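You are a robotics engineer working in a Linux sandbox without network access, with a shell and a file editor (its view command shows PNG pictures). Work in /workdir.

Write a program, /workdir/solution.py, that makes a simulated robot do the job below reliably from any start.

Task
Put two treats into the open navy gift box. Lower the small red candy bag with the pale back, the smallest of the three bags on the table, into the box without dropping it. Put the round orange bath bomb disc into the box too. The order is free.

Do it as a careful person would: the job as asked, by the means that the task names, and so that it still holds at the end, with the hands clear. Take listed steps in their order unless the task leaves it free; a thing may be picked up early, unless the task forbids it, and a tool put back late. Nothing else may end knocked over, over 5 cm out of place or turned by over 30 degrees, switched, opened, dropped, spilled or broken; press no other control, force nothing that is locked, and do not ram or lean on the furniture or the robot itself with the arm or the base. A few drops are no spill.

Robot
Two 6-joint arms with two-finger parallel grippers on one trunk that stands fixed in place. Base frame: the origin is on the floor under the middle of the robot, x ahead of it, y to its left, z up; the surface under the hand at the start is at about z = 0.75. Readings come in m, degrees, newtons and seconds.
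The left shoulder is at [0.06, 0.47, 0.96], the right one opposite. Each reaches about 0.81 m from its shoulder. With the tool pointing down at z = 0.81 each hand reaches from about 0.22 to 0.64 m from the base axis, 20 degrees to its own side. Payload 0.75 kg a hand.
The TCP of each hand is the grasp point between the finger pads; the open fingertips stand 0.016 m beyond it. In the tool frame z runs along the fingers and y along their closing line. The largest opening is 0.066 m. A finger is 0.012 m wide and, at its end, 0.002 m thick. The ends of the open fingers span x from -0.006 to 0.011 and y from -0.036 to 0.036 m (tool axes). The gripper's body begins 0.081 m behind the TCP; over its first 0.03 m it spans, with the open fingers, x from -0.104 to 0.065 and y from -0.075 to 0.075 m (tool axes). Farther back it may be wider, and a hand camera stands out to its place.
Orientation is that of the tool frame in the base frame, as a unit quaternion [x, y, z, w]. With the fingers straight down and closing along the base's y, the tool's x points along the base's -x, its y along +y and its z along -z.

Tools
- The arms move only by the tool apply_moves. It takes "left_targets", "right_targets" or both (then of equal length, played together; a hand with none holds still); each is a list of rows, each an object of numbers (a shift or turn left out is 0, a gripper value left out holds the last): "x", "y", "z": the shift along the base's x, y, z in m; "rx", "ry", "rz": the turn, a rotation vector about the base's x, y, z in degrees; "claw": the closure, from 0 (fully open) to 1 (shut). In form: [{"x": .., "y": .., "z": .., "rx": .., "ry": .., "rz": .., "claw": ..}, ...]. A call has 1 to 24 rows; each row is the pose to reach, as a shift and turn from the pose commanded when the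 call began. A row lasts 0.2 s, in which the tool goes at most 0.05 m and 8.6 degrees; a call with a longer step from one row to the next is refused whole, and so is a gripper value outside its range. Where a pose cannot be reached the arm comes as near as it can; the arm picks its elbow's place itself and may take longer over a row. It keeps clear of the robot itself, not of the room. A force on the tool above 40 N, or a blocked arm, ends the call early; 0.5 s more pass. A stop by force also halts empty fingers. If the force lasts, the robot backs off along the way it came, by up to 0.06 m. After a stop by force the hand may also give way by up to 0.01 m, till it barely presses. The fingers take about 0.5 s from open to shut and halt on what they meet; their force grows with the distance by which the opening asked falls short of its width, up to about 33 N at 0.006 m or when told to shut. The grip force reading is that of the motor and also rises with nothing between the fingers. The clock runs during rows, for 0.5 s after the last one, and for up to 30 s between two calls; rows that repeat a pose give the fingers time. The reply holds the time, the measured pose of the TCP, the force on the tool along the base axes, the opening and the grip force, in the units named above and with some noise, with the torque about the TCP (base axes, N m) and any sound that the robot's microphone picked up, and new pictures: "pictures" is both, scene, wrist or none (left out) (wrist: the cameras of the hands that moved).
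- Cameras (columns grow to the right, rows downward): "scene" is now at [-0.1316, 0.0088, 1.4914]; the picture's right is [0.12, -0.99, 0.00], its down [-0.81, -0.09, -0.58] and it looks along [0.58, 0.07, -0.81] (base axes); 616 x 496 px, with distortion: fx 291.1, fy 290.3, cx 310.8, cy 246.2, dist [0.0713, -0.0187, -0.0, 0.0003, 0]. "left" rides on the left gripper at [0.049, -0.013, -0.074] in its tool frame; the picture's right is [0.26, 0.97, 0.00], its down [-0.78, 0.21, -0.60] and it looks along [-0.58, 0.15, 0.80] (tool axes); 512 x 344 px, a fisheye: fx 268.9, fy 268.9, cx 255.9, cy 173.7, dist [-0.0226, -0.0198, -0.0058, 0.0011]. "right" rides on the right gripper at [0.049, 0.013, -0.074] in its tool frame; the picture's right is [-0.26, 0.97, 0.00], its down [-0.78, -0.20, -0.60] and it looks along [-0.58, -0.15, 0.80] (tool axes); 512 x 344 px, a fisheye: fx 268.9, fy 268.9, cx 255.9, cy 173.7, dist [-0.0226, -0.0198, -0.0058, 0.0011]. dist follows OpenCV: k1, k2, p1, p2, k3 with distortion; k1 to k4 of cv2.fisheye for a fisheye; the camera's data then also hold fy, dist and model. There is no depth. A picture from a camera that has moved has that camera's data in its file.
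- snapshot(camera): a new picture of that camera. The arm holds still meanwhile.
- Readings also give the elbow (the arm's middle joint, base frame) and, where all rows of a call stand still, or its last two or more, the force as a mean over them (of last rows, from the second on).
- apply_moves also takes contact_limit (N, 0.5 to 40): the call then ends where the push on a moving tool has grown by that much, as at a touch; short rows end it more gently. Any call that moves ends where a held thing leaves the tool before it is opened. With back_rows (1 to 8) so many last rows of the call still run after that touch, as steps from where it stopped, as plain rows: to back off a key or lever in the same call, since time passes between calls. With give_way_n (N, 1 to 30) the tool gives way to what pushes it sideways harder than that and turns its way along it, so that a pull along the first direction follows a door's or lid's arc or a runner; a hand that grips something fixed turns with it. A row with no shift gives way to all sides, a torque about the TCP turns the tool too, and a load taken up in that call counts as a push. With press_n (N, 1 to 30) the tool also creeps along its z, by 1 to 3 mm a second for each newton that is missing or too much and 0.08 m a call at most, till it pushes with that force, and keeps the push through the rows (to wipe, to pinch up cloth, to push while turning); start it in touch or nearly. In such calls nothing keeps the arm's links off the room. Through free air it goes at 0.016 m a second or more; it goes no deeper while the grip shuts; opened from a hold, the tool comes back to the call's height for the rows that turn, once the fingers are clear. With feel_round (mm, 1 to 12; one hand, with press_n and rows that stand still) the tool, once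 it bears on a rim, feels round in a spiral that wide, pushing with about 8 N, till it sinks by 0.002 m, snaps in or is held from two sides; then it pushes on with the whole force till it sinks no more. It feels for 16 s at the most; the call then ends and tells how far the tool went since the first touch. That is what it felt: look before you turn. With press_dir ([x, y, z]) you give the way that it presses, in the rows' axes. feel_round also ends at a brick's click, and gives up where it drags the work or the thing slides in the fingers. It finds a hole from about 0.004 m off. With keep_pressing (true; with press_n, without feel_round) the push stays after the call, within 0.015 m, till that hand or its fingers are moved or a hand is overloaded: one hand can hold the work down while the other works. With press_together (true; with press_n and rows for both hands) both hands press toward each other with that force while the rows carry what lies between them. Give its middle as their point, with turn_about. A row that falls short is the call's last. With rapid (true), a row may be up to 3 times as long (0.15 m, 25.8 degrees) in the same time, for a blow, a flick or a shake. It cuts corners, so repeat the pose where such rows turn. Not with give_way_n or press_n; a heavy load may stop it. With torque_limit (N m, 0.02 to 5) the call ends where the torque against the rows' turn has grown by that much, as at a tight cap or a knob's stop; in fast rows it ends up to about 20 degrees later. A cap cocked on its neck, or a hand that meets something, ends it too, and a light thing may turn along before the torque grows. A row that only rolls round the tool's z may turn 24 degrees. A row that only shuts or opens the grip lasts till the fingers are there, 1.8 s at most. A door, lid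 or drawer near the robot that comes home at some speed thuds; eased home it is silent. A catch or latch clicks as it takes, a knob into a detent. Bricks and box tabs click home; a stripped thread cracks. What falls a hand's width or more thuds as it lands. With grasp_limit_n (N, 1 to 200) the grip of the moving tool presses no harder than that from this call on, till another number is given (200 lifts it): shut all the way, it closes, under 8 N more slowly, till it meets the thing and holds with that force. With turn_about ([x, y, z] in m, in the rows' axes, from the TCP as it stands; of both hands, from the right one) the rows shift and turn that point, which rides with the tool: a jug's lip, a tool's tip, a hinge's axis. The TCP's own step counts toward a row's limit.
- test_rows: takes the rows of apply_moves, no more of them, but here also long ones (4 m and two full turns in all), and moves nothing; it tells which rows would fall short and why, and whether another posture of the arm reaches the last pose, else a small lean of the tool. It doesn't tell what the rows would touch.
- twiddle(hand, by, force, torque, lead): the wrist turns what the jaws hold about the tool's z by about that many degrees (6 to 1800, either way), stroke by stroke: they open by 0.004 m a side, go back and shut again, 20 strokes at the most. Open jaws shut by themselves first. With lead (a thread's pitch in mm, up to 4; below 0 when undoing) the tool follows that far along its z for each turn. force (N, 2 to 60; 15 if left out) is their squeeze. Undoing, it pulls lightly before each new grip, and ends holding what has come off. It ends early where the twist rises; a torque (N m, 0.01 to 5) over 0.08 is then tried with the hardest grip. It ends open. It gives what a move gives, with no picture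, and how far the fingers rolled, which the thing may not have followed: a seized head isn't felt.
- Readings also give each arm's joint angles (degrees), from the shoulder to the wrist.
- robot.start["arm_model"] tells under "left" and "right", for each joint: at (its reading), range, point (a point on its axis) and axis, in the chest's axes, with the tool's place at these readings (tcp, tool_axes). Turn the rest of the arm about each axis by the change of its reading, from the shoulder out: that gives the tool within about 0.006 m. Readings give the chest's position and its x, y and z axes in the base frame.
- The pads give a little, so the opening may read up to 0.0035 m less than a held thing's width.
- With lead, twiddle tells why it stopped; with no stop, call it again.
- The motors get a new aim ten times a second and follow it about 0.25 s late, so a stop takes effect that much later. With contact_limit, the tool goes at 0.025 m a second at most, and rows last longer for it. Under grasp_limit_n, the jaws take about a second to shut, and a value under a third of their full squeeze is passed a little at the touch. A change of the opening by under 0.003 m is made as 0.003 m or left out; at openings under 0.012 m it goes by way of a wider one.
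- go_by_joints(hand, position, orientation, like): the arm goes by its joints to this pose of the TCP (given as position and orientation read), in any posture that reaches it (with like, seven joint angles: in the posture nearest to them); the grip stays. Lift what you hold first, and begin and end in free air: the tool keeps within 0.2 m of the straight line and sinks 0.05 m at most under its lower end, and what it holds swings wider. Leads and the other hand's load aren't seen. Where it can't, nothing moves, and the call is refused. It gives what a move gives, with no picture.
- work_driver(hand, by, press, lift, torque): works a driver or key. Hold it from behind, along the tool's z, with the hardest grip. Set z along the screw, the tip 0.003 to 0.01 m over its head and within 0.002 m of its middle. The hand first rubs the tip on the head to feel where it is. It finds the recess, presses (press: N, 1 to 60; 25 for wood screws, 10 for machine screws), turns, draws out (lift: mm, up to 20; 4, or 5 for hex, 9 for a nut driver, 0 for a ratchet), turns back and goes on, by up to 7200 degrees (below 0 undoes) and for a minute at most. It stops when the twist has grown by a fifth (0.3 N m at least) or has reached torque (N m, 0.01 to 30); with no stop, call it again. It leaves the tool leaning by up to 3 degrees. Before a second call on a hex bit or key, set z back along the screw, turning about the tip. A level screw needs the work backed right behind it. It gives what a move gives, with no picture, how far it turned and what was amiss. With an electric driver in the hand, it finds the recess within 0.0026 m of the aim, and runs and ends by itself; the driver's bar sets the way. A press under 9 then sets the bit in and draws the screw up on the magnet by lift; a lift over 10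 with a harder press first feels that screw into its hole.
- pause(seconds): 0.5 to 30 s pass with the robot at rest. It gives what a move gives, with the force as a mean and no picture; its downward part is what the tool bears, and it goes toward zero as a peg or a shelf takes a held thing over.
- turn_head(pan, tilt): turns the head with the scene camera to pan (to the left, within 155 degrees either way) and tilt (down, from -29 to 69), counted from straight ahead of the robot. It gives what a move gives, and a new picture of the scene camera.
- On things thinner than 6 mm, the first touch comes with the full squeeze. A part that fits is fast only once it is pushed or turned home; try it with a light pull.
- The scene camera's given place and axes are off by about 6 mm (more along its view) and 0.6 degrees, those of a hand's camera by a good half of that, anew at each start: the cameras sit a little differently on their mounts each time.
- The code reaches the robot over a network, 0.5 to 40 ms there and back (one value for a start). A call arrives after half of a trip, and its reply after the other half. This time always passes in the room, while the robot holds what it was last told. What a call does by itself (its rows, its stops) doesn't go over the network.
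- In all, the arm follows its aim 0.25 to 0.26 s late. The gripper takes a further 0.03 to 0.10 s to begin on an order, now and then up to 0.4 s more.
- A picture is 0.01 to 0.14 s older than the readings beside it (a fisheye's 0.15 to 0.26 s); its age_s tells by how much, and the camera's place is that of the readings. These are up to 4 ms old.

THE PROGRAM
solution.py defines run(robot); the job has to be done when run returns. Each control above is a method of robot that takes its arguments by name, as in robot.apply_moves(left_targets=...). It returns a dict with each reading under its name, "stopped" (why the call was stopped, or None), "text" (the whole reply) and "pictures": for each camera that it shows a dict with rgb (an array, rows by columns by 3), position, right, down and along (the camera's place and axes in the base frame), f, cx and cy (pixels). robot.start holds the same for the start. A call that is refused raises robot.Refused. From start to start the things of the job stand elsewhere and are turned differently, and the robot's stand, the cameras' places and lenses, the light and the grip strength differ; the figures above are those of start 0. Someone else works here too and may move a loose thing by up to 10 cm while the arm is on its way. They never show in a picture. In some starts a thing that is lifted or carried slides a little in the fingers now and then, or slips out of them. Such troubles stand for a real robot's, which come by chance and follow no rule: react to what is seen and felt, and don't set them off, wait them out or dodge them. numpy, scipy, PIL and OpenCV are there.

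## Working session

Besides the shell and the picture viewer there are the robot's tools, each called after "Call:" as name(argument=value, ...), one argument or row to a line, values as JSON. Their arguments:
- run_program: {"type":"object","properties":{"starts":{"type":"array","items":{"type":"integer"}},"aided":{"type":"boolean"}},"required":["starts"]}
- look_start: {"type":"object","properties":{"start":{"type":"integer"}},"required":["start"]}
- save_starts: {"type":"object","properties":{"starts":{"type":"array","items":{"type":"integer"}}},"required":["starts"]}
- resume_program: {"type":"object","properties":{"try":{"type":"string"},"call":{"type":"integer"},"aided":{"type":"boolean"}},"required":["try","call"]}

Start 0 reads:
clock: 0.0
left_position: [0.3489, 0.2315, 1.0683]
left_orientation: [0.0, 1.0, 0.003, -0.003]
left_contact_force: [-0.5, 0.1, 0.8]
left_ft_torque: [0.01, 0.03, 0.02]
left_grip_width: 0.0659
left_grasp_force: 0.0
left_joint angles: [39.6, 3.3, 0.0, 84.4, -0.1, 92.8, 39.5]
left_elbow: [0.1191, 0.4211, 1.256]
right_position: [0.2812, -0.0714, 1.1036]
right_orientation: [-0.001, 1.0, -0.003, -0.004]
right_contact_force: [-0.6, 0.3, 0.1]
right_ft_torque: [-0.01, -0.02, -0.02]
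right_grip_width: 0.0659
right_grasp_force: 0.1
right_joint angles: [60.9, 22.9, 0.0, 49.6, 0.2, 108.1, 60.8]
right_elbow: [0.1429, -0.3198, 1.2129]
chest position: [0.0001, -0.0002, 0.9599]
chest axes: [[1.0, 0.0, 0.0], [0.0, 1.0, 0.0], [0.0, 0.0, 1.0]]
head pan, tilt: [6.7, 54.5]
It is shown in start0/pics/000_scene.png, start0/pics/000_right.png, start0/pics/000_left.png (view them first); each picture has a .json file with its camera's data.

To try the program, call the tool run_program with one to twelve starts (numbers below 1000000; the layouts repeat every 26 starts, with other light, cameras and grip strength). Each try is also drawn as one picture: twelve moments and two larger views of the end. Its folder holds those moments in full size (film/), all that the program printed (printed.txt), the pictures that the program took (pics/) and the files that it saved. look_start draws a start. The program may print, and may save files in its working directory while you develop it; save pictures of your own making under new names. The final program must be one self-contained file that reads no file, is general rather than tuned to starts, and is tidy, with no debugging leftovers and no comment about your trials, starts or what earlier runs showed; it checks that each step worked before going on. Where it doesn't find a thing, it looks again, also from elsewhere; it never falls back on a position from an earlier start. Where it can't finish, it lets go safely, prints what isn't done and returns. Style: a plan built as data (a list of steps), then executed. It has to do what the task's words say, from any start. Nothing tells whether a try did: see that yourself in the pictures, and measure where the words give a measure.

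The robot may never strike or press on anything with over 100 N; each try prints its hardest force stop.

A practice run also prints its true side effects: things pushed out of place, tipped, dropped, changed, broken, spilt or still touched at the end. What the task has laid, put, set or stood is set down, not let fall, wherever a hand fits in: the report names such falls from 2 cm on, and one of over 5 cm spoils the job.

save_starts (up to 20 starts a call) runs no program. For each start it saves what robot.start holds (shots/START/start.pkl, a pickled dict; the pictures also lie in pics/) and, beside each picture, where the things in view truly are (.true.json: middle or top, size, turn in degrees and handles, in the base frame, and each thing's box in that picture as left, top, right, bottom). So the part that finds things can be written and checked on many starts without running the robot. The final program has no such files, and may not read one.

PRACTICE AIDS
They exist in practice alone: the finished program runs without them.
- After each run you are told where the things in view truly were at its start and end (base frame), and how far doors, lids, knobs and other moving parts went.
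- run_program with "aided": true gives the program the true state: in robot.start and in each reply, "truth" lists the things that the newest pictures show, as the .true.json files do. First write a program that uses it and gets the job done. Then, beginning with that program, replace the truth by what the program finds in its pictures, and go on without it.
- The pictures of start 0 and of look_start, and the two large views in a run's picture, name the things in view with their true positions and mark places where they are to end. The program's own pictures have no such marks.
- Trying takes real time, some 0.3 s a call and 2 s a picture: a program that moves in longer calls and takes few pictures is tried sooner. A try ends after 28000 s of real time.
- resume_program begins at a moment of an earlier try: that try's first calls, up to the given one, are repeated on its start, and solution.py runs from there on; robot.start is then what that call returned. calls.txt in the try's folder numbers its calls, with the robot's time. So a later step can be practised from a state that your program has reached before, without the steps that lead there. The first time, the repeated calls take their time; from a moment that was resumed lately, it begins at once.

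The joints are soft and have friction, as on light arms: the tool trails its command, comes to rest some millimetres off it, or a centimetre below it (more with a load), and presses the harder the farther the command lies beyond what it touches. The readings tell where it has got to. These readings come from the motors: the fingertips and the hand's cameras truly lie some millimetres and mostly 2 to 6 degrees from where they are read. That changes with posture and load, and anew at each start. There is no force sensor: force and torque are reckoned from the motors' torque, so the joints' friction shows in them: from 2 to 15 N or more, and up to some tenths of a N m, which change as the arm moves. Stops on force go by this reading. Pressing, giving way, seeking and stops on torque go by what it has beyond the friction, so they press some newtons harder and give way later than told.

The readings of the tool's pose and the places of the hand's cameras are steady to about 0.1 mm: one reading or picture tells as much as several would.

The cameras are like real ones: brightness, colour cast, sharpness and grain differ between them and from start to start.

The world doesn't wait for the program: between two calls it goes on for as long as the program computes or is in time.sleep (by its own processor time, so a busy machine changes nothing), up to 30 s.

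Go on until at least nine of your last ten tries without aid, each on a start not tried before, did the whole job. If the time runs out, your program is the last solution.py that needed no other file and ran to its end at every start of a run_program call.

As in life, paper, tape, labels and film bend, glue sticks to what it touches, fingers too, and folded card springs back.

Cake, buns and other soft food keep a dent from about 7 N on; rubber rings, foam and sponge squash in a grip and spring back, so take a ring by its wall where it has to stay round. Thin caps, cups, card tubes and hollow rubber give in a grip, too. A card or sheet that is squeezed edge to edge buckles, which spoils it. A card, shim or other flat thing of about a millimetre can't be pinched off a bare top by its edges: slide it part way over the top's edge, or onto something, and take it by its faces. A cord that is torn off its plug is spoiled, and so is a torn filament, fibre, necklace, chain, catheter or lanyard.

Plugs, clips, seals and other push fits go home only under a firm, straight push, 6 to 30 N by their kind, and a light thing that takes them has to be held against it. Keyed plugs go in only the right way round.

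```bash
cd /workdir && ls -laR . | head -50 && cat start0/pics/*.json && nproc && free -g && python3 -V && pip list 2>/dev/null
```

```text
.:
total 16
drwxr-xr-x  4 agent agent 4096 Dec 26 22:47 .
drwxr-xr-x 22 root  root  4096 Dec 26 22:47 ..
drwxr-xr-x  2 agent agent 4096 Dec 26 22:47 pics
drwxr-xr-x  3 agent agent 4096 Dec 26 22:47 start0

./pics:
total 8
drwxr-xr-x 2 agent agent 4096 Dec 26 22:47 .
drwxr-xr-x 4 agent agent 4096 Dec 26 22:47 ..

./start0:
total 12
drwxr-xr-x 3 agent agent 4096 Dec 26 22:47 .
drwxr-xr-x 4 agent agent 4096 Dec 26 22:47 ..
drwxr-xr-x 2 agent agent 4096 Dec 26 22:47 pics

./start0/pics:
total 880
drwxr-xr-x 2 agent agent   4096 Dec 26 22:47 .
drwxr-xr-x 3 agent agent   4096 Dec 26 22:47 ..
-rw-r--r-- 1 agent agent    276 Jan  1  1970 000_left.json
-rw-r--r-- 1 agent agent 241984 Jan  1  1970 000_left.png
-rw-r--r-- 1 agent agent    279 Jan  1  1970 000_right.json
-rw-r--r-- 1 agent agent 270704 Jan  1  1970 000_right.png
-rw-r--r-- 1 agent agent    275 Jan  1  1970 000_scene.json
-rw-r--r-- 1 agent agent 357914 Jan  1  1970 000_scene.png
{"position": [0.3015, 0.2181, 1.1432], "right": [-0.2556, 0.9668, 0.0082], "down": [0.7801, 0.2012, 0.5924], "along": [0.5711, 0.1578, -0.8056], "f": 268.9, "cx": 255.9, "cy": 173.7, "fy": 268.9, "dist": [-0.0226, -0.0198, -0.0058, 0.0011], "model": "fisheye", "age_s": 0.197}{"position": [0.2326, -0.0584, 1.1775], "right": [0.2544, 0.9671, -0.0091], "down": [0.7807, -0.1998, 0.5921], "along": [0.5708, -0.1577, -0.8058], "f": 268.9, "cx": 255.9, "cy": 173.7, "fy": 268.9, "dist": [-0.0226, -0.0198, -0.0058, 0.0011], "model": "fisheye", "age_s": 0.248}{"position": [-0.1316, 0.0088, 1.4914], "right": [0.1164, -0.9932, 0.0], "down": [-0.8089, -0.0948, -0.5803], "along": [0.5764, 0.0675, -0.8144], "f": 291.1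, "cx": 310.8, "cy": 246.2, "fy": 290.3, "dist": [0.0713, -0.0187, -0.0, 0.0003, 0], "model": "radial", "age_s": 0.019}2
               total        used        free      shared  buff/cache   available
Mem:               3           0           3           0           0           3
Swap:              0           0           0
Python 3.13.15
```

View /workdir/start0/pics/000_scene.png

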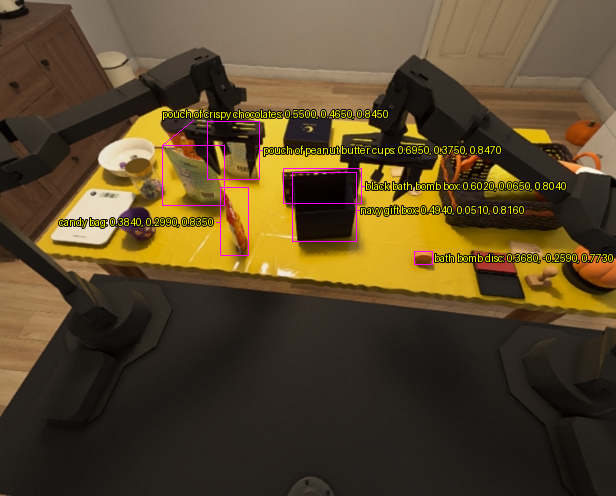

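View /workdir/start0/pics/000_right.png

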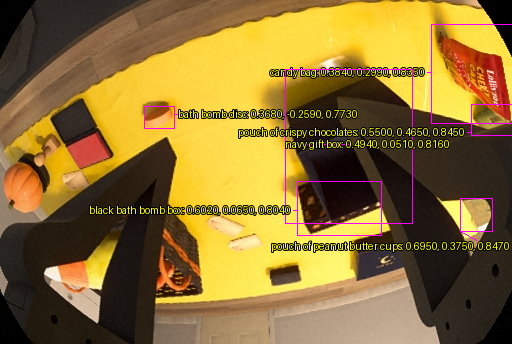

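View /workdir/start0/pics/000_left.png

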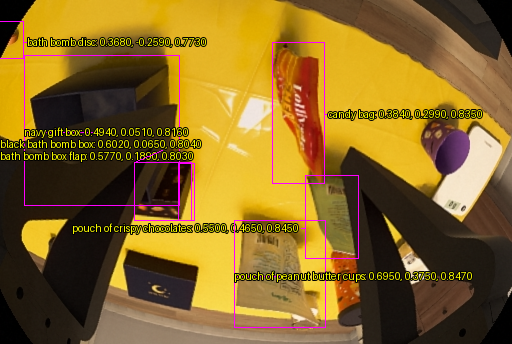

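Call:
save_starts(
  starts=[0,1,2,3,4,5,6,7,8,9,10,11,12,13,14,15,16,17,18,19],
)

```text
shots/0: start.pkl, pics/000_scene.true.json, pics/000_right.true.json, pics/000_left.true.json
shots/1: start.pkl, pics/000_scene.true.json, pics/000_right.true.json, pics/000_left.true.json
shots/2: start.pkl, pics/000_scene.true.json, pics/000_right.true.json, pics/000_left.true.json
shots/3: start.pkl, pics/000_scene.true.json, pics/000_right.true.json, pics/000_left.true.json
shots/4: start.pkl, pics/000_scene.true.json, pics/000_right.true.json, pics/000_left.true.json
shots/5: start.pkl, pics/000_scene.true.json, pics/000_right.true.json, pics/000_left.true.json
shots/6: start.pkl, pics/000_scene.true.json, pics/000_right.true.json, pics/000_left.true.json
shots/7: start.pkl, pics/000_scene.true.json, pics/000_right.true.json, pics/000_left.true.json
shots/8: start.pkl, pics/000_scene.true.json, pics/000_right.true.json, pics/000_left.true.json
shots/9: start.pkl, pics/000_scene.true.json, pics/000_right.true.json, pics/000_left.true.json
shots/10: start.pkl, pics/000_scene.true.json, pics/000_right.true.json, pics/000_left.true.json
shots/11: start.pkl, pics/000_scene.true.json, pics/000_right.true.json, pics/000_left.true.json
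shots/12: start.pkl, pics/000_scene.true.json, pics/000_right.true.json, pics/000_left.true.json
shots/13: start.pkl, pics/000_scene.true.json, pics/000_right.true.json, pics/000_left.true.json
shots/14: start.pkl, pics/000_scene.true.json, pics/000_right.true.json, pics/000_left.true.json
shots/15: start.pkl, pics/000_scene.true.json, pics/000_right.true.json, pics/000_left.true.json
shots/16: start.pkl, pics/000_scene.true.json, pics/000_right.true.json, pics/000_left.true.json
shots/17: start.pkl, pics/000_scene.true.json, pics/000_right.true.json, pics/000_left.true.json
shots/18: start.pkl, pics/000_scene.true.json, pics/000_right.true.json, pics/000_left.true.json
shots/19: start.pkl, pics/000_scene.true.json, pics/000_right.true.json, pics/000_left.true.json
```

```bash
cd /workdir && ls -R . | head -80; python3 -c "
import numpy, scipy, PIL, cv2; print(numpy.__version__, scipy.__version__, PIL.__version__, cv2.__version__)"; python3 -c "import matplotlib"; python3 -c "import sklearn"; python3 -c "import torch"
```

```text
.:
pics
shots
start0

./pics:

./shots:
0
1
10
11
12
13
14
15
16
17
18
19
2
3
4
5
6
7
8
9

./shots/0:
pics
start.pkl

./shots/0/pics:
000_left.json
000_left.png
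000_left.true.json
000_right.json
000_right.png
000_right.true.json
000_scene.json
000_scene.png
000_scene.true.json

./shots/1:
pics
start.pkl

./shots/1/pics:
000_left.json
000_left.png
000_left.true.json
000_right.json
000_right.png
000_right.true.json
000_scene.json
000_scene.png
000_scene.true.json

./shots/10:
pics
start.pkl

./shots/10/pics:
000_left.json
000_left.png
000_left.true.json
000_right.json
000_right.png
000_right.true.json
000_scene.json
000_scene.png
000_scene.true.json

./shots/11:
pics
start.pkl

./shots/11/pics:
000_left.json
2.3.5 1.16.1 12.3.0 4.12.0Traceback (most recent call last):
  File "<string>", line 1, in <module>
    import matplotlib
ModuleNotFoundError: No module named 'matplotlib'
Traceback (most recent call last):
  File "<string>", line 1, in <module>
    import sklearn
ModuleNotFoundError: No module named 'sklearn'
Traceback (most recent call last):
  File "<string>", line 1, in <module>
    import torch
ModuleNotFoundError: No module named 'torch'
```

```bash
cd /workdir && cat shots/0/pics/000_scene.true.json; echo; python3 -c "
import pickle
s=pickle.load(open('shots/0/start.pkl','rb'))
for k,v in s.items():
    if k=='pictures':
        for c,p in v.items(): print(c,{a:(b if a!='rgb' else b.shape) for a,b in p.items()})
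    else: print(k,':',v)
"
```

```text
{"time_s": 0.0, "things": [{"name": "candy bag", "centre": [0.384, 0.299, 0.835], "size": [0.13, 0.04, 0.17], "yaw": 25.0, "tilt": 0, "foot_top_z": [0.75, 0.92], "box": [220, 187, 248, 255]}, {"name": "navy gift box", "centre": [0.494, 0.051, 0.816], "size": [0.173, 0.157, 0.131], "yaw": 102.0, "tilt": 0, "foot_top_z": [0.75, 0.881], "box": [292, 172, 356, 241]}, {"name": "bath bomb disc", "centre": [0.368, -0.259, 0.773], "size": [0.05, 0.016, 0.047], "yaw": -93.0, "tilt": 0, "foot_top_z": [0.75, 0.797], "box": [414, 251, 432, 264]}, {"name": "bath bomb box flap", "centre": [0.577, 0.189, 0.803], "handles": [[0.562, 0.186, 0.802]], "moves": "turns", "axis": [0.0, 0.0, -1.0], "pivot": [0.595, 0.193, 0.75], "now": 0.0, "shut_open": [0.0, 150.0]}, {"name": "pouch of crispy chocolates", "centre": [0.55, 0.465, 0.845], "size": [0.17, 0.065, 0.19], "yaw": 78.0, "tilt": 0, "foot_top_z": [0.75, 0.94], "box": [162, 145, 224, 205]}, {"name": "black bath bomb box", "centre": [0.602, 0.065, 0.804], "size": [0.252, 0.036, 0.108], "yaw": 101.0, "tilt": 0, "foot_top_z": [0.75, 0.857], "box": [283, 168, 361, 203]}, {"name": "pouch of peanut butter cups", "centre": [0.695, 0.375, 0.847], "size": [0.165, 0.073, 0.195], "yaw": 68.0, "tilt": 0, "foot_top_z": [0.75, 0.945], "box": [207, 121, 259, 179]}]}
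stopped : None
text : clock: 0.0
left_position: [0.3489, 0.2315, 1.0683]
left_orientation: [0.0, 1.0, 0.003, -0.003]
left_contact_force: [-0.5, 0.1, 0.8]
left_ft_torque: [0.01, 0.03, 0.02]
left_grip_width: 0.0659
left_grasp_force: 0.0
left_joint angles: [39.6, 3.3, 0.0, 84.4, -0.1, 92.8, 39.5]
left_elbow: [0.1191, 0.4211, 1.256]
right_position: [0.2812, -0.0714, 1.1036]
right_orientation: [-0.001, 1.0, -0.003, -0.004]
right_contact_force: [-0.6, 0.3, 0.1]
right_ft_torque: [-0.01, -0.02, -0.02]
right_grip_width: 0.0659
right_grasp_force: 0.1
right_joint angles: [60.9, 22.9, 0.0, 49.6, 0.2, 108.1, 60.8]
right_elbow: [0.1429, -0.3198, 1.2129]
chest position: [0.0001, -0.0002, 0.9599]
chest axes: [[1.0, 0.0, 0.0], [0.0, 1.0, 0.0], [0.0, 0.0, 1.0]]
head pan, tilt: [6.7, 54.5]
clock : 0.0
left_position : [0.3489, 0.2315, 1.0683]
left_orientation : [0.0, 1.0, 0.003, -0.003]
left_contact_force : [-0.5, 0.1, 0.8]
left_ft_torque : [0.01, 0.03, 0.02]
left_grip_width : 0.0659
left_grasp_force : 0.0
left_joint angles : [39.6, 3.3, 0.0, 84.4, -0.1, 92.8, 39.5]
left_elbow : [0.1191, 0.4211, 1.256]
right_position : [0.2812, -0.0714, 1.1036]
right_orientation : [-0.001, 1.0, -0.003, -0.004]
right_contact_force : [-0.6, 0.3, 0.1]
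right_ft_torque : [-0.01, -0.02, -0.02]
right_grip_width : 0.0659
right_grasp_force : 0.1
right_joint angles : [60.9, 22.9, 0.0, 49.6, 0.2, 108.1, 60.8]
right_elbow : [0.1429, -0.3198, 1.2129]
chest position : [0.0001, -0.0002, 0.9599]
chest axes : [[1.0, 0.0, 0.0], [0.0, 1.0, 0.0], [0.0, 0.0, 1.0]]
head pan, tilt : [6.7, 54.5]
scene {'position': array([-0.1316,  0.0088,  1.4914]), 'right': array([ 0.1164, -0.9932,  0.    ]), 'down': array([-0.8089, -0.0948, -0.5803]), 'along': array([ 0.5764,  0.0675, -0.8144]), 'f': 291.1, 'cx': 310.8, 'cy': 246.2, 'fy': 290.3, 'dist': array([ 0.0713, -0.0187, -0.    ,  0.0003,  0.    ]), 'model': 'radial', 'age_s': 0.019, 'rgb': (496, 616, 3)}
right {'position': array([ 0.2326, -0.0584,  1.1775]), 'right': array([ 0.2544,  0.9671, -0.0091]), 'down': array([ 0.7807, -0.1998,  0.5921]), 'along': array([ 0.5708, -0.1577, -0.8058]), 'f': 268.9, 'cx': 255.9, 'cy': 173.7, 'fy': 268.9, 'dist': array([-0.0226, -0.0198, -0.0058,  0.0011]), 'model': 'fisheye', 'age_s': 0.248, 'rgb': (344, 512, 3)}
left {'position': array([0.3015, 0.2181, 1.1432]), 'right': array([-0.2556,  0.9668,  0.0082]), 'down': array([0.7801, 0.2012, 0.5924]), 'along': array([ 0.5711,  0.1578, -0.8056]), 'f': 268.9, 'cx': 255.9, 'cy': 173.7, 'fy': 268.9, 'dist': array([-0.0226, -0.0198, -0.0058,  0.0011]), 'model': 'fisheye', 'age_s': 0.197, 'rgb': (344, 512, 3)}
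arm_model : {'left': {'at': [39.58, 3.31, 0.0, 84.4, -0.06, 92.82, 39.55], 'range': [[-175.0, 175.0], [-104.0, 70.0], [0.0, 0.0], [2.0, 178.0], [-175.0, 175.0], [-105.0, 126.0], [-175.0, 175.0]], 'point': [[0.06, 0.47, -0.048], [0.06, 0.47, 0.0], [0.06, 0.47, 0.0], [0.1192, 0.4211, 0.2961], [0.2732, 0.2937, 0.304], [0.3502, 0.2301, 0.308], [0.3495, 0.2308, 0.2033]], 'axis': [[0.0, 0.0, -1.0], [0.6372, 0.7707, 0.0], [0.0, 0.0, 0.0], [0.6372, 0.7707, 0.0], [-0.7701, 0.6366, -0.0399], [0.6371, 0.7708, 0.001], [0.0065, -0.0067, 1.0]], 'slides': [False, False, False, False, False, False, False], 'tcp': [0.349, 0.2314, 0.1083], 'tool_axes': [[-1.0, -0.0003, 0.0057], [-0.0002, 1.0, 0.0067], [-0.0057, 0.0067, -1.0]]}, 'right': {'at': [60.9, 22.9, 0.0, 49.6, 0.17, 108.05, 60.76], 'range': [[-175.0, 175.0], [-104.0, 70.0], [0.0, 0.0], [2.0, 178.0], [-175.0, 175.0], [-105.0, 126.0], [-175.0, 175.0]], 'point': [[0.06, -0.47, -0.0481], [0.06, -0.47, 0.0], [0.06, -0.47, 0.0], [0.1435, -0.3201, 0.2532], [0.2362, -0.1534, 0.3133], [0.2826, -0.0701, 0.3434], [0.2819, -0.0708, 0.2387]], 'axis': [[0.0, 0.0, 1.0], [-0.8737, 0.4864, 0.0], [0.0, 0.0, 0.0], [-0.8737, 0.4864, 0.0], [0.4639, 0.8333, 0.3007], [-0.8742, 0.4856, 0.0029], [-0.0072, -0.007, -1.0]], 'slides': [False, False, False, False, False, False, False], 'tcp': [0.2813, -0.0715, 0.1437], 'tool_axes': [[-1.0, -0.0026, 0.0064], [-0.0026, 1.0, -0.007], [-0.0064, -0.007, -1.0]]}}
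```

Call:
save_starts(
  starts=[20,21,22,23,24,25],
)

```text
shots/20: start.pkl, pics/000_scene.true.json, pics/000_right.true.json, pics/000_left.true.json
shots/21: start.pkl, pics/000_scene.true.json, pics/000_right.true.json, pics/000_left.true.json
shots/22: start.pkl, pics/000_scene.true.json, pics/000_right.true.json, pics/000_left.true.json
shots/23: start.pkl, pics/000_scene.true.json, pics/000_right.true.json, pics/000_left.true.json
shots/24: start.pkl, pics/000_scene.true.json, pics/000_right.true.json, pics/000_left.true.json
shots/25: start.pkl, pics/000_scene.true.json, pics/000_right.true.json, pics/000_left.true.json
```

```bash
cd /workdir && mkdir -p dev && cat > dev/common.py <<'E'
import pickle, json, numpy as np, cv2, os, glob
def load(s):
    return pickle.load(open(f'/workdir/shots/{s}/start.pkl','rb'))
def truth(s):
    T={}
    for c in ['scene','left','right']:
        for t in json.load(open(f'/workdir/shots/{s}/pics/000_{c}.true.json'))['things']:
            T.setdefault(t['name'],t)
    return T
def save(p,rgb): cv2.imwrite(p,cv2.cvtColor(np.ascontiguousarray(rgb),cv2.COLOR_RGB2BGR))
def grid(ims,n):
    h=max(i.shape[0] for i in ims); w=max(i.shape[1] for i in ims)
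    rows=(len(ims)+n-1)//n
    G=np.zeros((rows*h,n*w,3),np.uint8)
    for k,i in enumerate(ims):
        G[k//n*h:k//n*h+i.shape[0],k%n*w:k%n*w+i.shape[1]]=i
    return G
E
cd dev && python3 -c "
from common import *
for s in range(26):
    T=truth(s); S=load(s)
    print(s, 'L',S['left_position'],'R',S['right_position'],S['head pan, tilt'],S['pictures']['scene']['position'])
    for n in ['candy bag','navy gift box','bath bomb disc']:
        t=T.get(n); print('    ',n, t and (t['centre'],t['size'],t['yaw'],t['tilt'],t['foot_top_z']))
ims=[]
for s in range(26):
    im=load(s)['pictures']['scene']['rgb'][60:340].copy()
    cv2.putText(im,str(s),(5,20),0,0.7,(0,255,0),2); ims.append(im)
save('g0.png',grid(ims[:9],3));save('g1.png',grid(ims[9:18],3));save('g2.png',grid(ims[18:],3))
"
```

```text
0 L [0.3489, 0.2315, 1.0683] R [0.2812, -0.0714, 1.1036] [6.7, 54.5] [-0.1316  0.0088  1.4914]
     candy bag ([0.384, 0.299, 0.835], [0.13, 0.04, 0.17], 25.0, 0, [0.75, 0.92])
     navy gift box ([0.494, 0.051, 0.816], [0.173, 0.157, 0.131], 102.0, 0, [0.75, 0.881])
     bath bomb disc ([0.368, -0.259, 0.773], [0.05, 0.016, 0.047], -93.0, 0, [0.75, 0.797])
1 L [0.3153, 0.162, 1.0672] R [0.3216, -0.1485, 1.0672] [18.3, 59.7] [-0.1406  0.022   1.4849]
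     candy bag ([0.405, 0.277, 0.835], [0.13, 0.04, 0.17], -15.0, 0, [0.75, 0.92])
     navy gift box ([0.389, -0.016, 0.816], [0.173, 0.157, 0.131], 102.0, 0, [0.75, 0.881])
     bath bomb disc ([0.329, -0.201, 0.773], [0.05, 0.016, 0.047], -133.0, 0, [0.75, 0.797])
2 L [0.3066, 0.1784, 1.0679] R [0.2766, -0.085, 1.067] [-1.4, 51.6] [-0.1279 -0.0021  1.4954]
     candy bag ([0.355, 0.274, 0.835], [0.13, 0.04, 0.17], -98.0, 0, [0.75, 0.92])
     navy gift box ([0.438, 0.034, 0.816], [0.173, 0.157, 0.131], 102.0, 0, [0.75, 0.881])
     bath bomb disc ([0.34, -0.264, 0.773], [0.05, 0.016, 0.047], 95.0, 0, [0.75, 0.797])
3 L [0.3214, 0.1496, 1.0674] R [0.2703, -0.1057, 1.0675] [7.3, 56.7] [-0.1341  0.0093  1.4886]
     candy bag ([0.315, 0.177, 0.835], [0.13, 0.04, 0.17], -130.0, 0, [0.75, 0.92])
     navy gift box ([0.464, 0.026, 0.816], [0.173, 0.157, 0.131], 102.0, 0, [0.75, 0.881])
     bath bomb disc ([0.484, -0.218, 0.773], [0.05, 0.016, 0.047], -98.0, 0, [0.75, 0.797])
4 L [0.3009, 0.1872, 1.0889] R [0.2879, -0.034, 1.0663] [8.6, 56.5] [-0.1341  0.011   1.4888]
     candy bag ([0.332, 0.296, 0.835], [0.13, 0.04, 0.17], 49.0, 0, [0.75, 0.92])
     navy gift box ([0.464, 0.084, 0.816], [0.173, 0.157, 0.131], 102.0, 0, [0.75, 0.881])
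     bath bomb disc ([0.448, -0.139, 0.773], [0.05, 0.016, 0.047], -157.0, 0, [0.75, 0.797])
5 L [0.2881, 0.2065, 1.1268] R [0.2842, -0.0567, 1.0664] [8.8, 42.3] [-0.1203  0.0134  1.509 ]
     candy bag ([0.513, 0.367, 0.835], [0.13, 0.04, 0.17], 21.0, 0, [0.75, 0.92])
     navy gift box ([0.494, 0.085, 0.816], [0.173, 0.157, 0.131], 102.0, 0, [0.75, 0.881])
     bath bomb disc ([0.495, -0.178, 0.773], [0.05, 0.016, 0.047], -89.0, 0, [0.75, 0.797])
6 L [0.3171, 0.2737, 1.1381] R [0.2892, -0.0261, 1.0659] [8.7, 46.0] [-0.1234  0.0127  1.5034]
     candy bag ([0.356, 0.423, 0.835], [0.13, 0.04, 0.17], -112.0, 0, [0.75, 0.92])
     navy gift box ([0.464, 0.193, 0.816], [0.173, 0.157, 0.131], 102.0, 0, [0.75, 0.881])
     bath bomb disc ([0.524, -0.055, 0.773], [0.05, 0.016, 0.047], 14.0, 0, [0.75, 0.797])
7 L [0.2713, 0.1028, 1.0674] R [0.31, -0.1721, 1.0671] [4.7, 46.9] [-0.1235  0.0068  1.5021]
     candy bag ([0.495, 0.263, 0.835], [0.13, 0.04, 0.17], -136.0, 0, [0.75, 0.92])
     navy gift box ([0.494, -0.061, 0.816], [0.173, 0.157, 0.131], 102.0, 0, [0.75, 0.881])
     bath bomb disc ([0.381, -0.207, 0.773], [0.05, 0.016, 0.047], -108.0, 0, [0.75, 0.797])
8 L [0.2746, 0.0932, 1.0674] R [0.2686, -0.11, 1.0669] [-3.6, 50.4] [-0.1268 -0.0051  1.497 ]
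     candy bag ([0.344, 0.231, 0.835], [0.13, 0.04, 0.17], 98.0, 0, [0.75, 0.92])
     navy gift box ([0.423, -0.016, 0.816], [0.173, 0.157, 0.131], 102.0, 0, [0.75, 0.881])
     bath bomb disc ([0.343, -0.213, 0.773], [0.05, 0.016, 0.047], -79.0, 0, [0.75, 0.797])
9 L [0.2847, 0.0551, 1.0984] R [0.3132, -0.1649, 1.0679] [-3.8, 51.5] [-0.1279 -0.0053  1.4956]
     candy bag ([0.359, 0.191, 0.835], [0.13, 0.04, 0.17], 111.0, 0, [0.75, 0.92])
     navy gift box ([0.522, -0.066, 0.816], [0.173, 0.157, 0.131], 102.0, 0, [0.75, 0.881])
     bath bomb disc ([0.302, -0.251, 0.773], [0.05, 0.016, 0.047], 143.0, 0, [0.75, 0.797])
10 L [0.2667, 0.1147, 1.1194] R [0.2679, -0.1121, 1.0671] [0.1, 54.7] [-1.3110e-01  1.0000e-04  1.4913e+00]
     candy bag ([0.421, 0.318, 0.835], [0.13, 0.04, 0.17], 145.0, 0, [0.75, 0.92])
     navy gift box ([0.606, 0.034, 0.816], [0.173, 0.157, 0.131], 102.0, 0, [0.75, 0.881])
     bath bomb disc ([0.43, -0.218, 0.773], [0.05, 0.016, 0.047], -132.0, 0, [0.75, 0.797])
11 L [0.3465, 0.2349, 1.0948] R [0.2811, -0.0719, 1.096] [17.7, 57.0] [-0.1373  0.0222  1.4882]
     candy bag ([0.467, 0.234, 0.835], [0.13, 0.04, 0.17], -2.0, 0, [0.75, 0.92])
     navy gift box ([0.464, 0.1, 0.816], [0.173, 0.157, 0.131], 102.0, 0, [0.75, 0.881])
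     bath bomb disc ([0.532, -0.126, 0.773], [0.05, 0.016, 0.047], -153.0, 0, [0.75, 0.797])
12 L [0.3096, 0.1721, 1.0679] R [0.2711, -0.1031, 1.0668] [-7.6, 60.6] [-0.1388 -0.0091  1.4837]
     candy bag ([0.42, 0.25, 0.835], [0.13, 0.04, 0.17], 99.0, 0, [0.75, 0.92])
     navy gift box ([0.391, -0.016, 0.816], [0.173, 0.157, 0.131], 102.0, 0, [0.75, 0.881])
     bath bomb disc ([0.332, -0.174, 0.773], [0.05, 0.016, 0.047], -99.0, 0, [0.75, 0.797])
13 L [0.2915, 0.2015, 1.1116] R [0.2878, -0.0369, 1.0666] [2.4, 39.9] [-0.1175  0.0038  1.5127]
     candy bag ([0.359, 0.38, 0.835], [0.13, 0.04, 0.17], -19.0, 0, [0.75, 0.92])
     navy gift box ([0.43, 0.034, 0.816], [0.173, 0.157, 0.131], 102.0, 0, [0.75, 0.881])
     bath bomb disc ([0.419, -0.117, 0.773], [0.05, 0.016, 0.047], -104.0, 0, [0.75, 0.797])
14 L [0.2716, 0.1028, 1.0672] R [0.3537, -0.2229, 1.0677] [10.0, 60.0] [-0.1384  0.0121  1.4845]
     candy bag ([0.408, 0.233, 0.835], [0.13, 0.04, 0.17], -148.0, 0, [0.75, 0.92])
     navy gift box ([0.405, -0.016, 0.816], [0.173, 0.157, 0.131], 102.0, 0, [0.75, 0.881])
     bath bomb disc ([0.384, -0.298, 0.773], [0.05, 0.016, 0.047], -34.0, 0, [0.75, 0.797])
15 L [0.3093, 0.1739, 1.1187] R [0.279, -0.0789, 1.0669] [13.8, 42.3] [-0.1219  0.0209  1.5089]
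     candy bag ([0.329, 0.317, 0.835], [0.13, 0.04, 0.17], 57.0, 0, [0.75, 0.92])
     navy gift box ([0.455, 0.034, 0.816], [0.173, 0.157, 0.131], 102.0, 0, [0.75, 0.881])
     bath bomb disc ([0.378, -0.147, 0.773], [0.05, 0.016, 0.047], 50.0, 0, [0.75, 0.797])
16 L [0.3486, 0.2322, 1.0898] R [0.2765, -0.086, 1.0666] [11.7, 41.9] [-0.1208  0.0177  1.5096]
     candy bag ([0.441, 0.275, 0.835], [0.13, 0.04, 0.17], 169.0, 0, [0.75, 0.92])
     navy gift box ([0.575, 0.034, 0.816], [0.173, 0.157, 0.131], 102.0, 0, [0.75, 0.881])
     bath bomb disc ([0.558, -0.139, 0.773], [0.05, 0.016, 0.047], -38.0, 0, [0.75, 0.797])
17 L [0.2978, 0.2936, 1.1527] R [0.2893, -0.0163, 1.066] [25.3, 53.1] [-0.1369  0.0331  1.4933]
     candy bag ([0.371, 0.404, 0.835], [0.13, 0.04, 0.17], 176.0, 0, [0.75, 0.92])
     navy gift box ([0.514, 0.132, 0.816], [0.173, 0.157, 0.131], 102.0, 0, [0.75, 0.881])
     bath bomb disc ([0.563, -0.043, 0.773], [0.05, 0.016, 0.047], 4.0, 0, [0.75, 0.797])
18 L [0.3105, 0.1712, 1.1134] R [0.2746, -0.0909, 1.0673] [12.4, 55.8] [-0.1343  0.0159  1.4897]
     candy bag ([0.568, 0.294, 0.835], [0.13, 0.04, 0.17], 172.0, 0, [0.75, 0.92])
     navy gift box ([0.588, 0.034, 0.816], [0.173, 0.157, 0.131], 102.0, 0, [0.75, 0.881])
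     bath bomb disc ([0.411, -0.134, 0.773], [0.05, 0.016, 0.047], -78.0, 0, [0.75, 0.797])
19 L [0.2757, 0.091, 1.0675] R [0.266, -0.1154, 1.0671] [13.4, 52.6] [-0.131   0.0181  1.494 ]
     candy bag ([0.48, 0.294, 0.835], [0.13, 0.04, 0.17], 119.0, 0, [0.75, 0.92])
     navy gift box ([0.544, -0.004, 0.816], [0.173, 0.157, 0.131], 102.0, 0, [0.75, 0.881])
     bath bomb disc ([0.405, -0.264, 0.773], [0.05, 0.016, 0.047], 7.0, 0, [0.75, 0.797])
20 L [0.3072, 0.1758, 1.0678] R [0.273, -0.0987, 1.0948] [13.8, 37.0] [-0.1181  0.022   1.5173]
     candy bag ([0.383, 0.217, 0.835], [0.13, 0.04, 0.17], 74.0, 0, [0.75, 0.92])
     navy gift box ([0.544, 0.028, 0.816], [0.173, 0.157, 0.131], 102.0, 0, [0.75, 0.881])
     bath bomb disc ([0.414, -0.187, 0.773], [0.05, 0.016, 0.047], 67.0, 0, [0.75, 0.797])
21 L [0.2751, 0.0929, 1.0665] R [0.3186, -0.1548, 1.0677] [0.0, 51.5] [-1.2780e-01  1.0000e-04  1.4956e+00]
     candy bag ([0.412, 0.257, 0.835], [0.13, 0.04, 0.17], -8.0, 0, [0.75, 0.92])
     navy gift box ([0.401, -0.066, 0.816], [0.173, 0.157, 0.131], 102.0, 0, [0.75, 0.881])
     bath bomb disc ([0.331, -0.348, 0.773], [0.05, 0.016, 0.047], 91.0, 0, [0.75, 0.797])
22 L [0.3169, 0.2729, 1.0972] R [0.2826, -0.0644, 1.0665] [2.0, 59.8] [-0.1373  0.0024  1.4846]
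     candy bag ([0.367, 0.278, 0.835], [0.13, 0.04, 0.17], -62.0, 0, [0.75, 0.92])
     navy gift box ([0.464, 0.063, 0.816], [0.173, 0.157, 0.131], 102.0, 0, [0.75, 0.881])
     bath bomb disc ([0.375, -0.035, 0.773], [0.05, 0.016, 0.047], -99.0, 0, [0.75, 0.797])
23 L [0.3425, 0.6999, 1.0545] R [0.2643, -0.1193, 1.068] [13.5, 43.7] [-0.1228  0.0202  1.5069]
     candy bag ([0.5, 0.232, 0.835], [0.13, 0.04, 0.17], 62.0, 0, [0.75, 0.92])
     navy gift box ([0.494, -0.072, 0.816], [0.173, 0.157, 0.131], 102.0, 0, [0.75, 0.881])
     bath bomb disc ([0.496, -0.223, 0.773], [0.05, 0.016, 0.047], -17.0, 0, [0.75, 0.797])
24 L [0.3087, 0.1738, 1.0683] R [0.287, -0.0401, 1.0668] [6.3, 56.1] [-0.1332  0.0082  1.4894]
     candy bag ([0.45, 0.336, 0.835], [0.13, 0.04, 0.17], -105.0, 0, [0.75, 0.92])
     navy gift box ([0.462, 0.034, 0.816], [0.173, 0.157, 0.131], 102.0, 0, [0.75, 0.881])
     bath bomb disc ([0.338, -0.107, 0.773], [0.05, 0.016, 0.047], 41.0, 0, [0.75, 0.797])
25 L [0.2998, 0.189, 1.1122] R [0.2817, -0.0672, 1.0663] [-5.0, 39.2] [-0.1173 -0.0078  1.5138]
     candy bag ([0.398, 0.279, 0.835], [0.13, 0.04, 0.17], -84.0, 0, [0.75, 0.92])
     navy gift box ([0.514, 0.121, 0.816], [0.173, 0.157, 0.131], 102.0, 0, [0.75, 0.881])
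     bath bomb disc ([0.478, -0.173, 0.773], [0.05, 0.016, 0.047], 108.0, 0, [0.75, 0.797])
```

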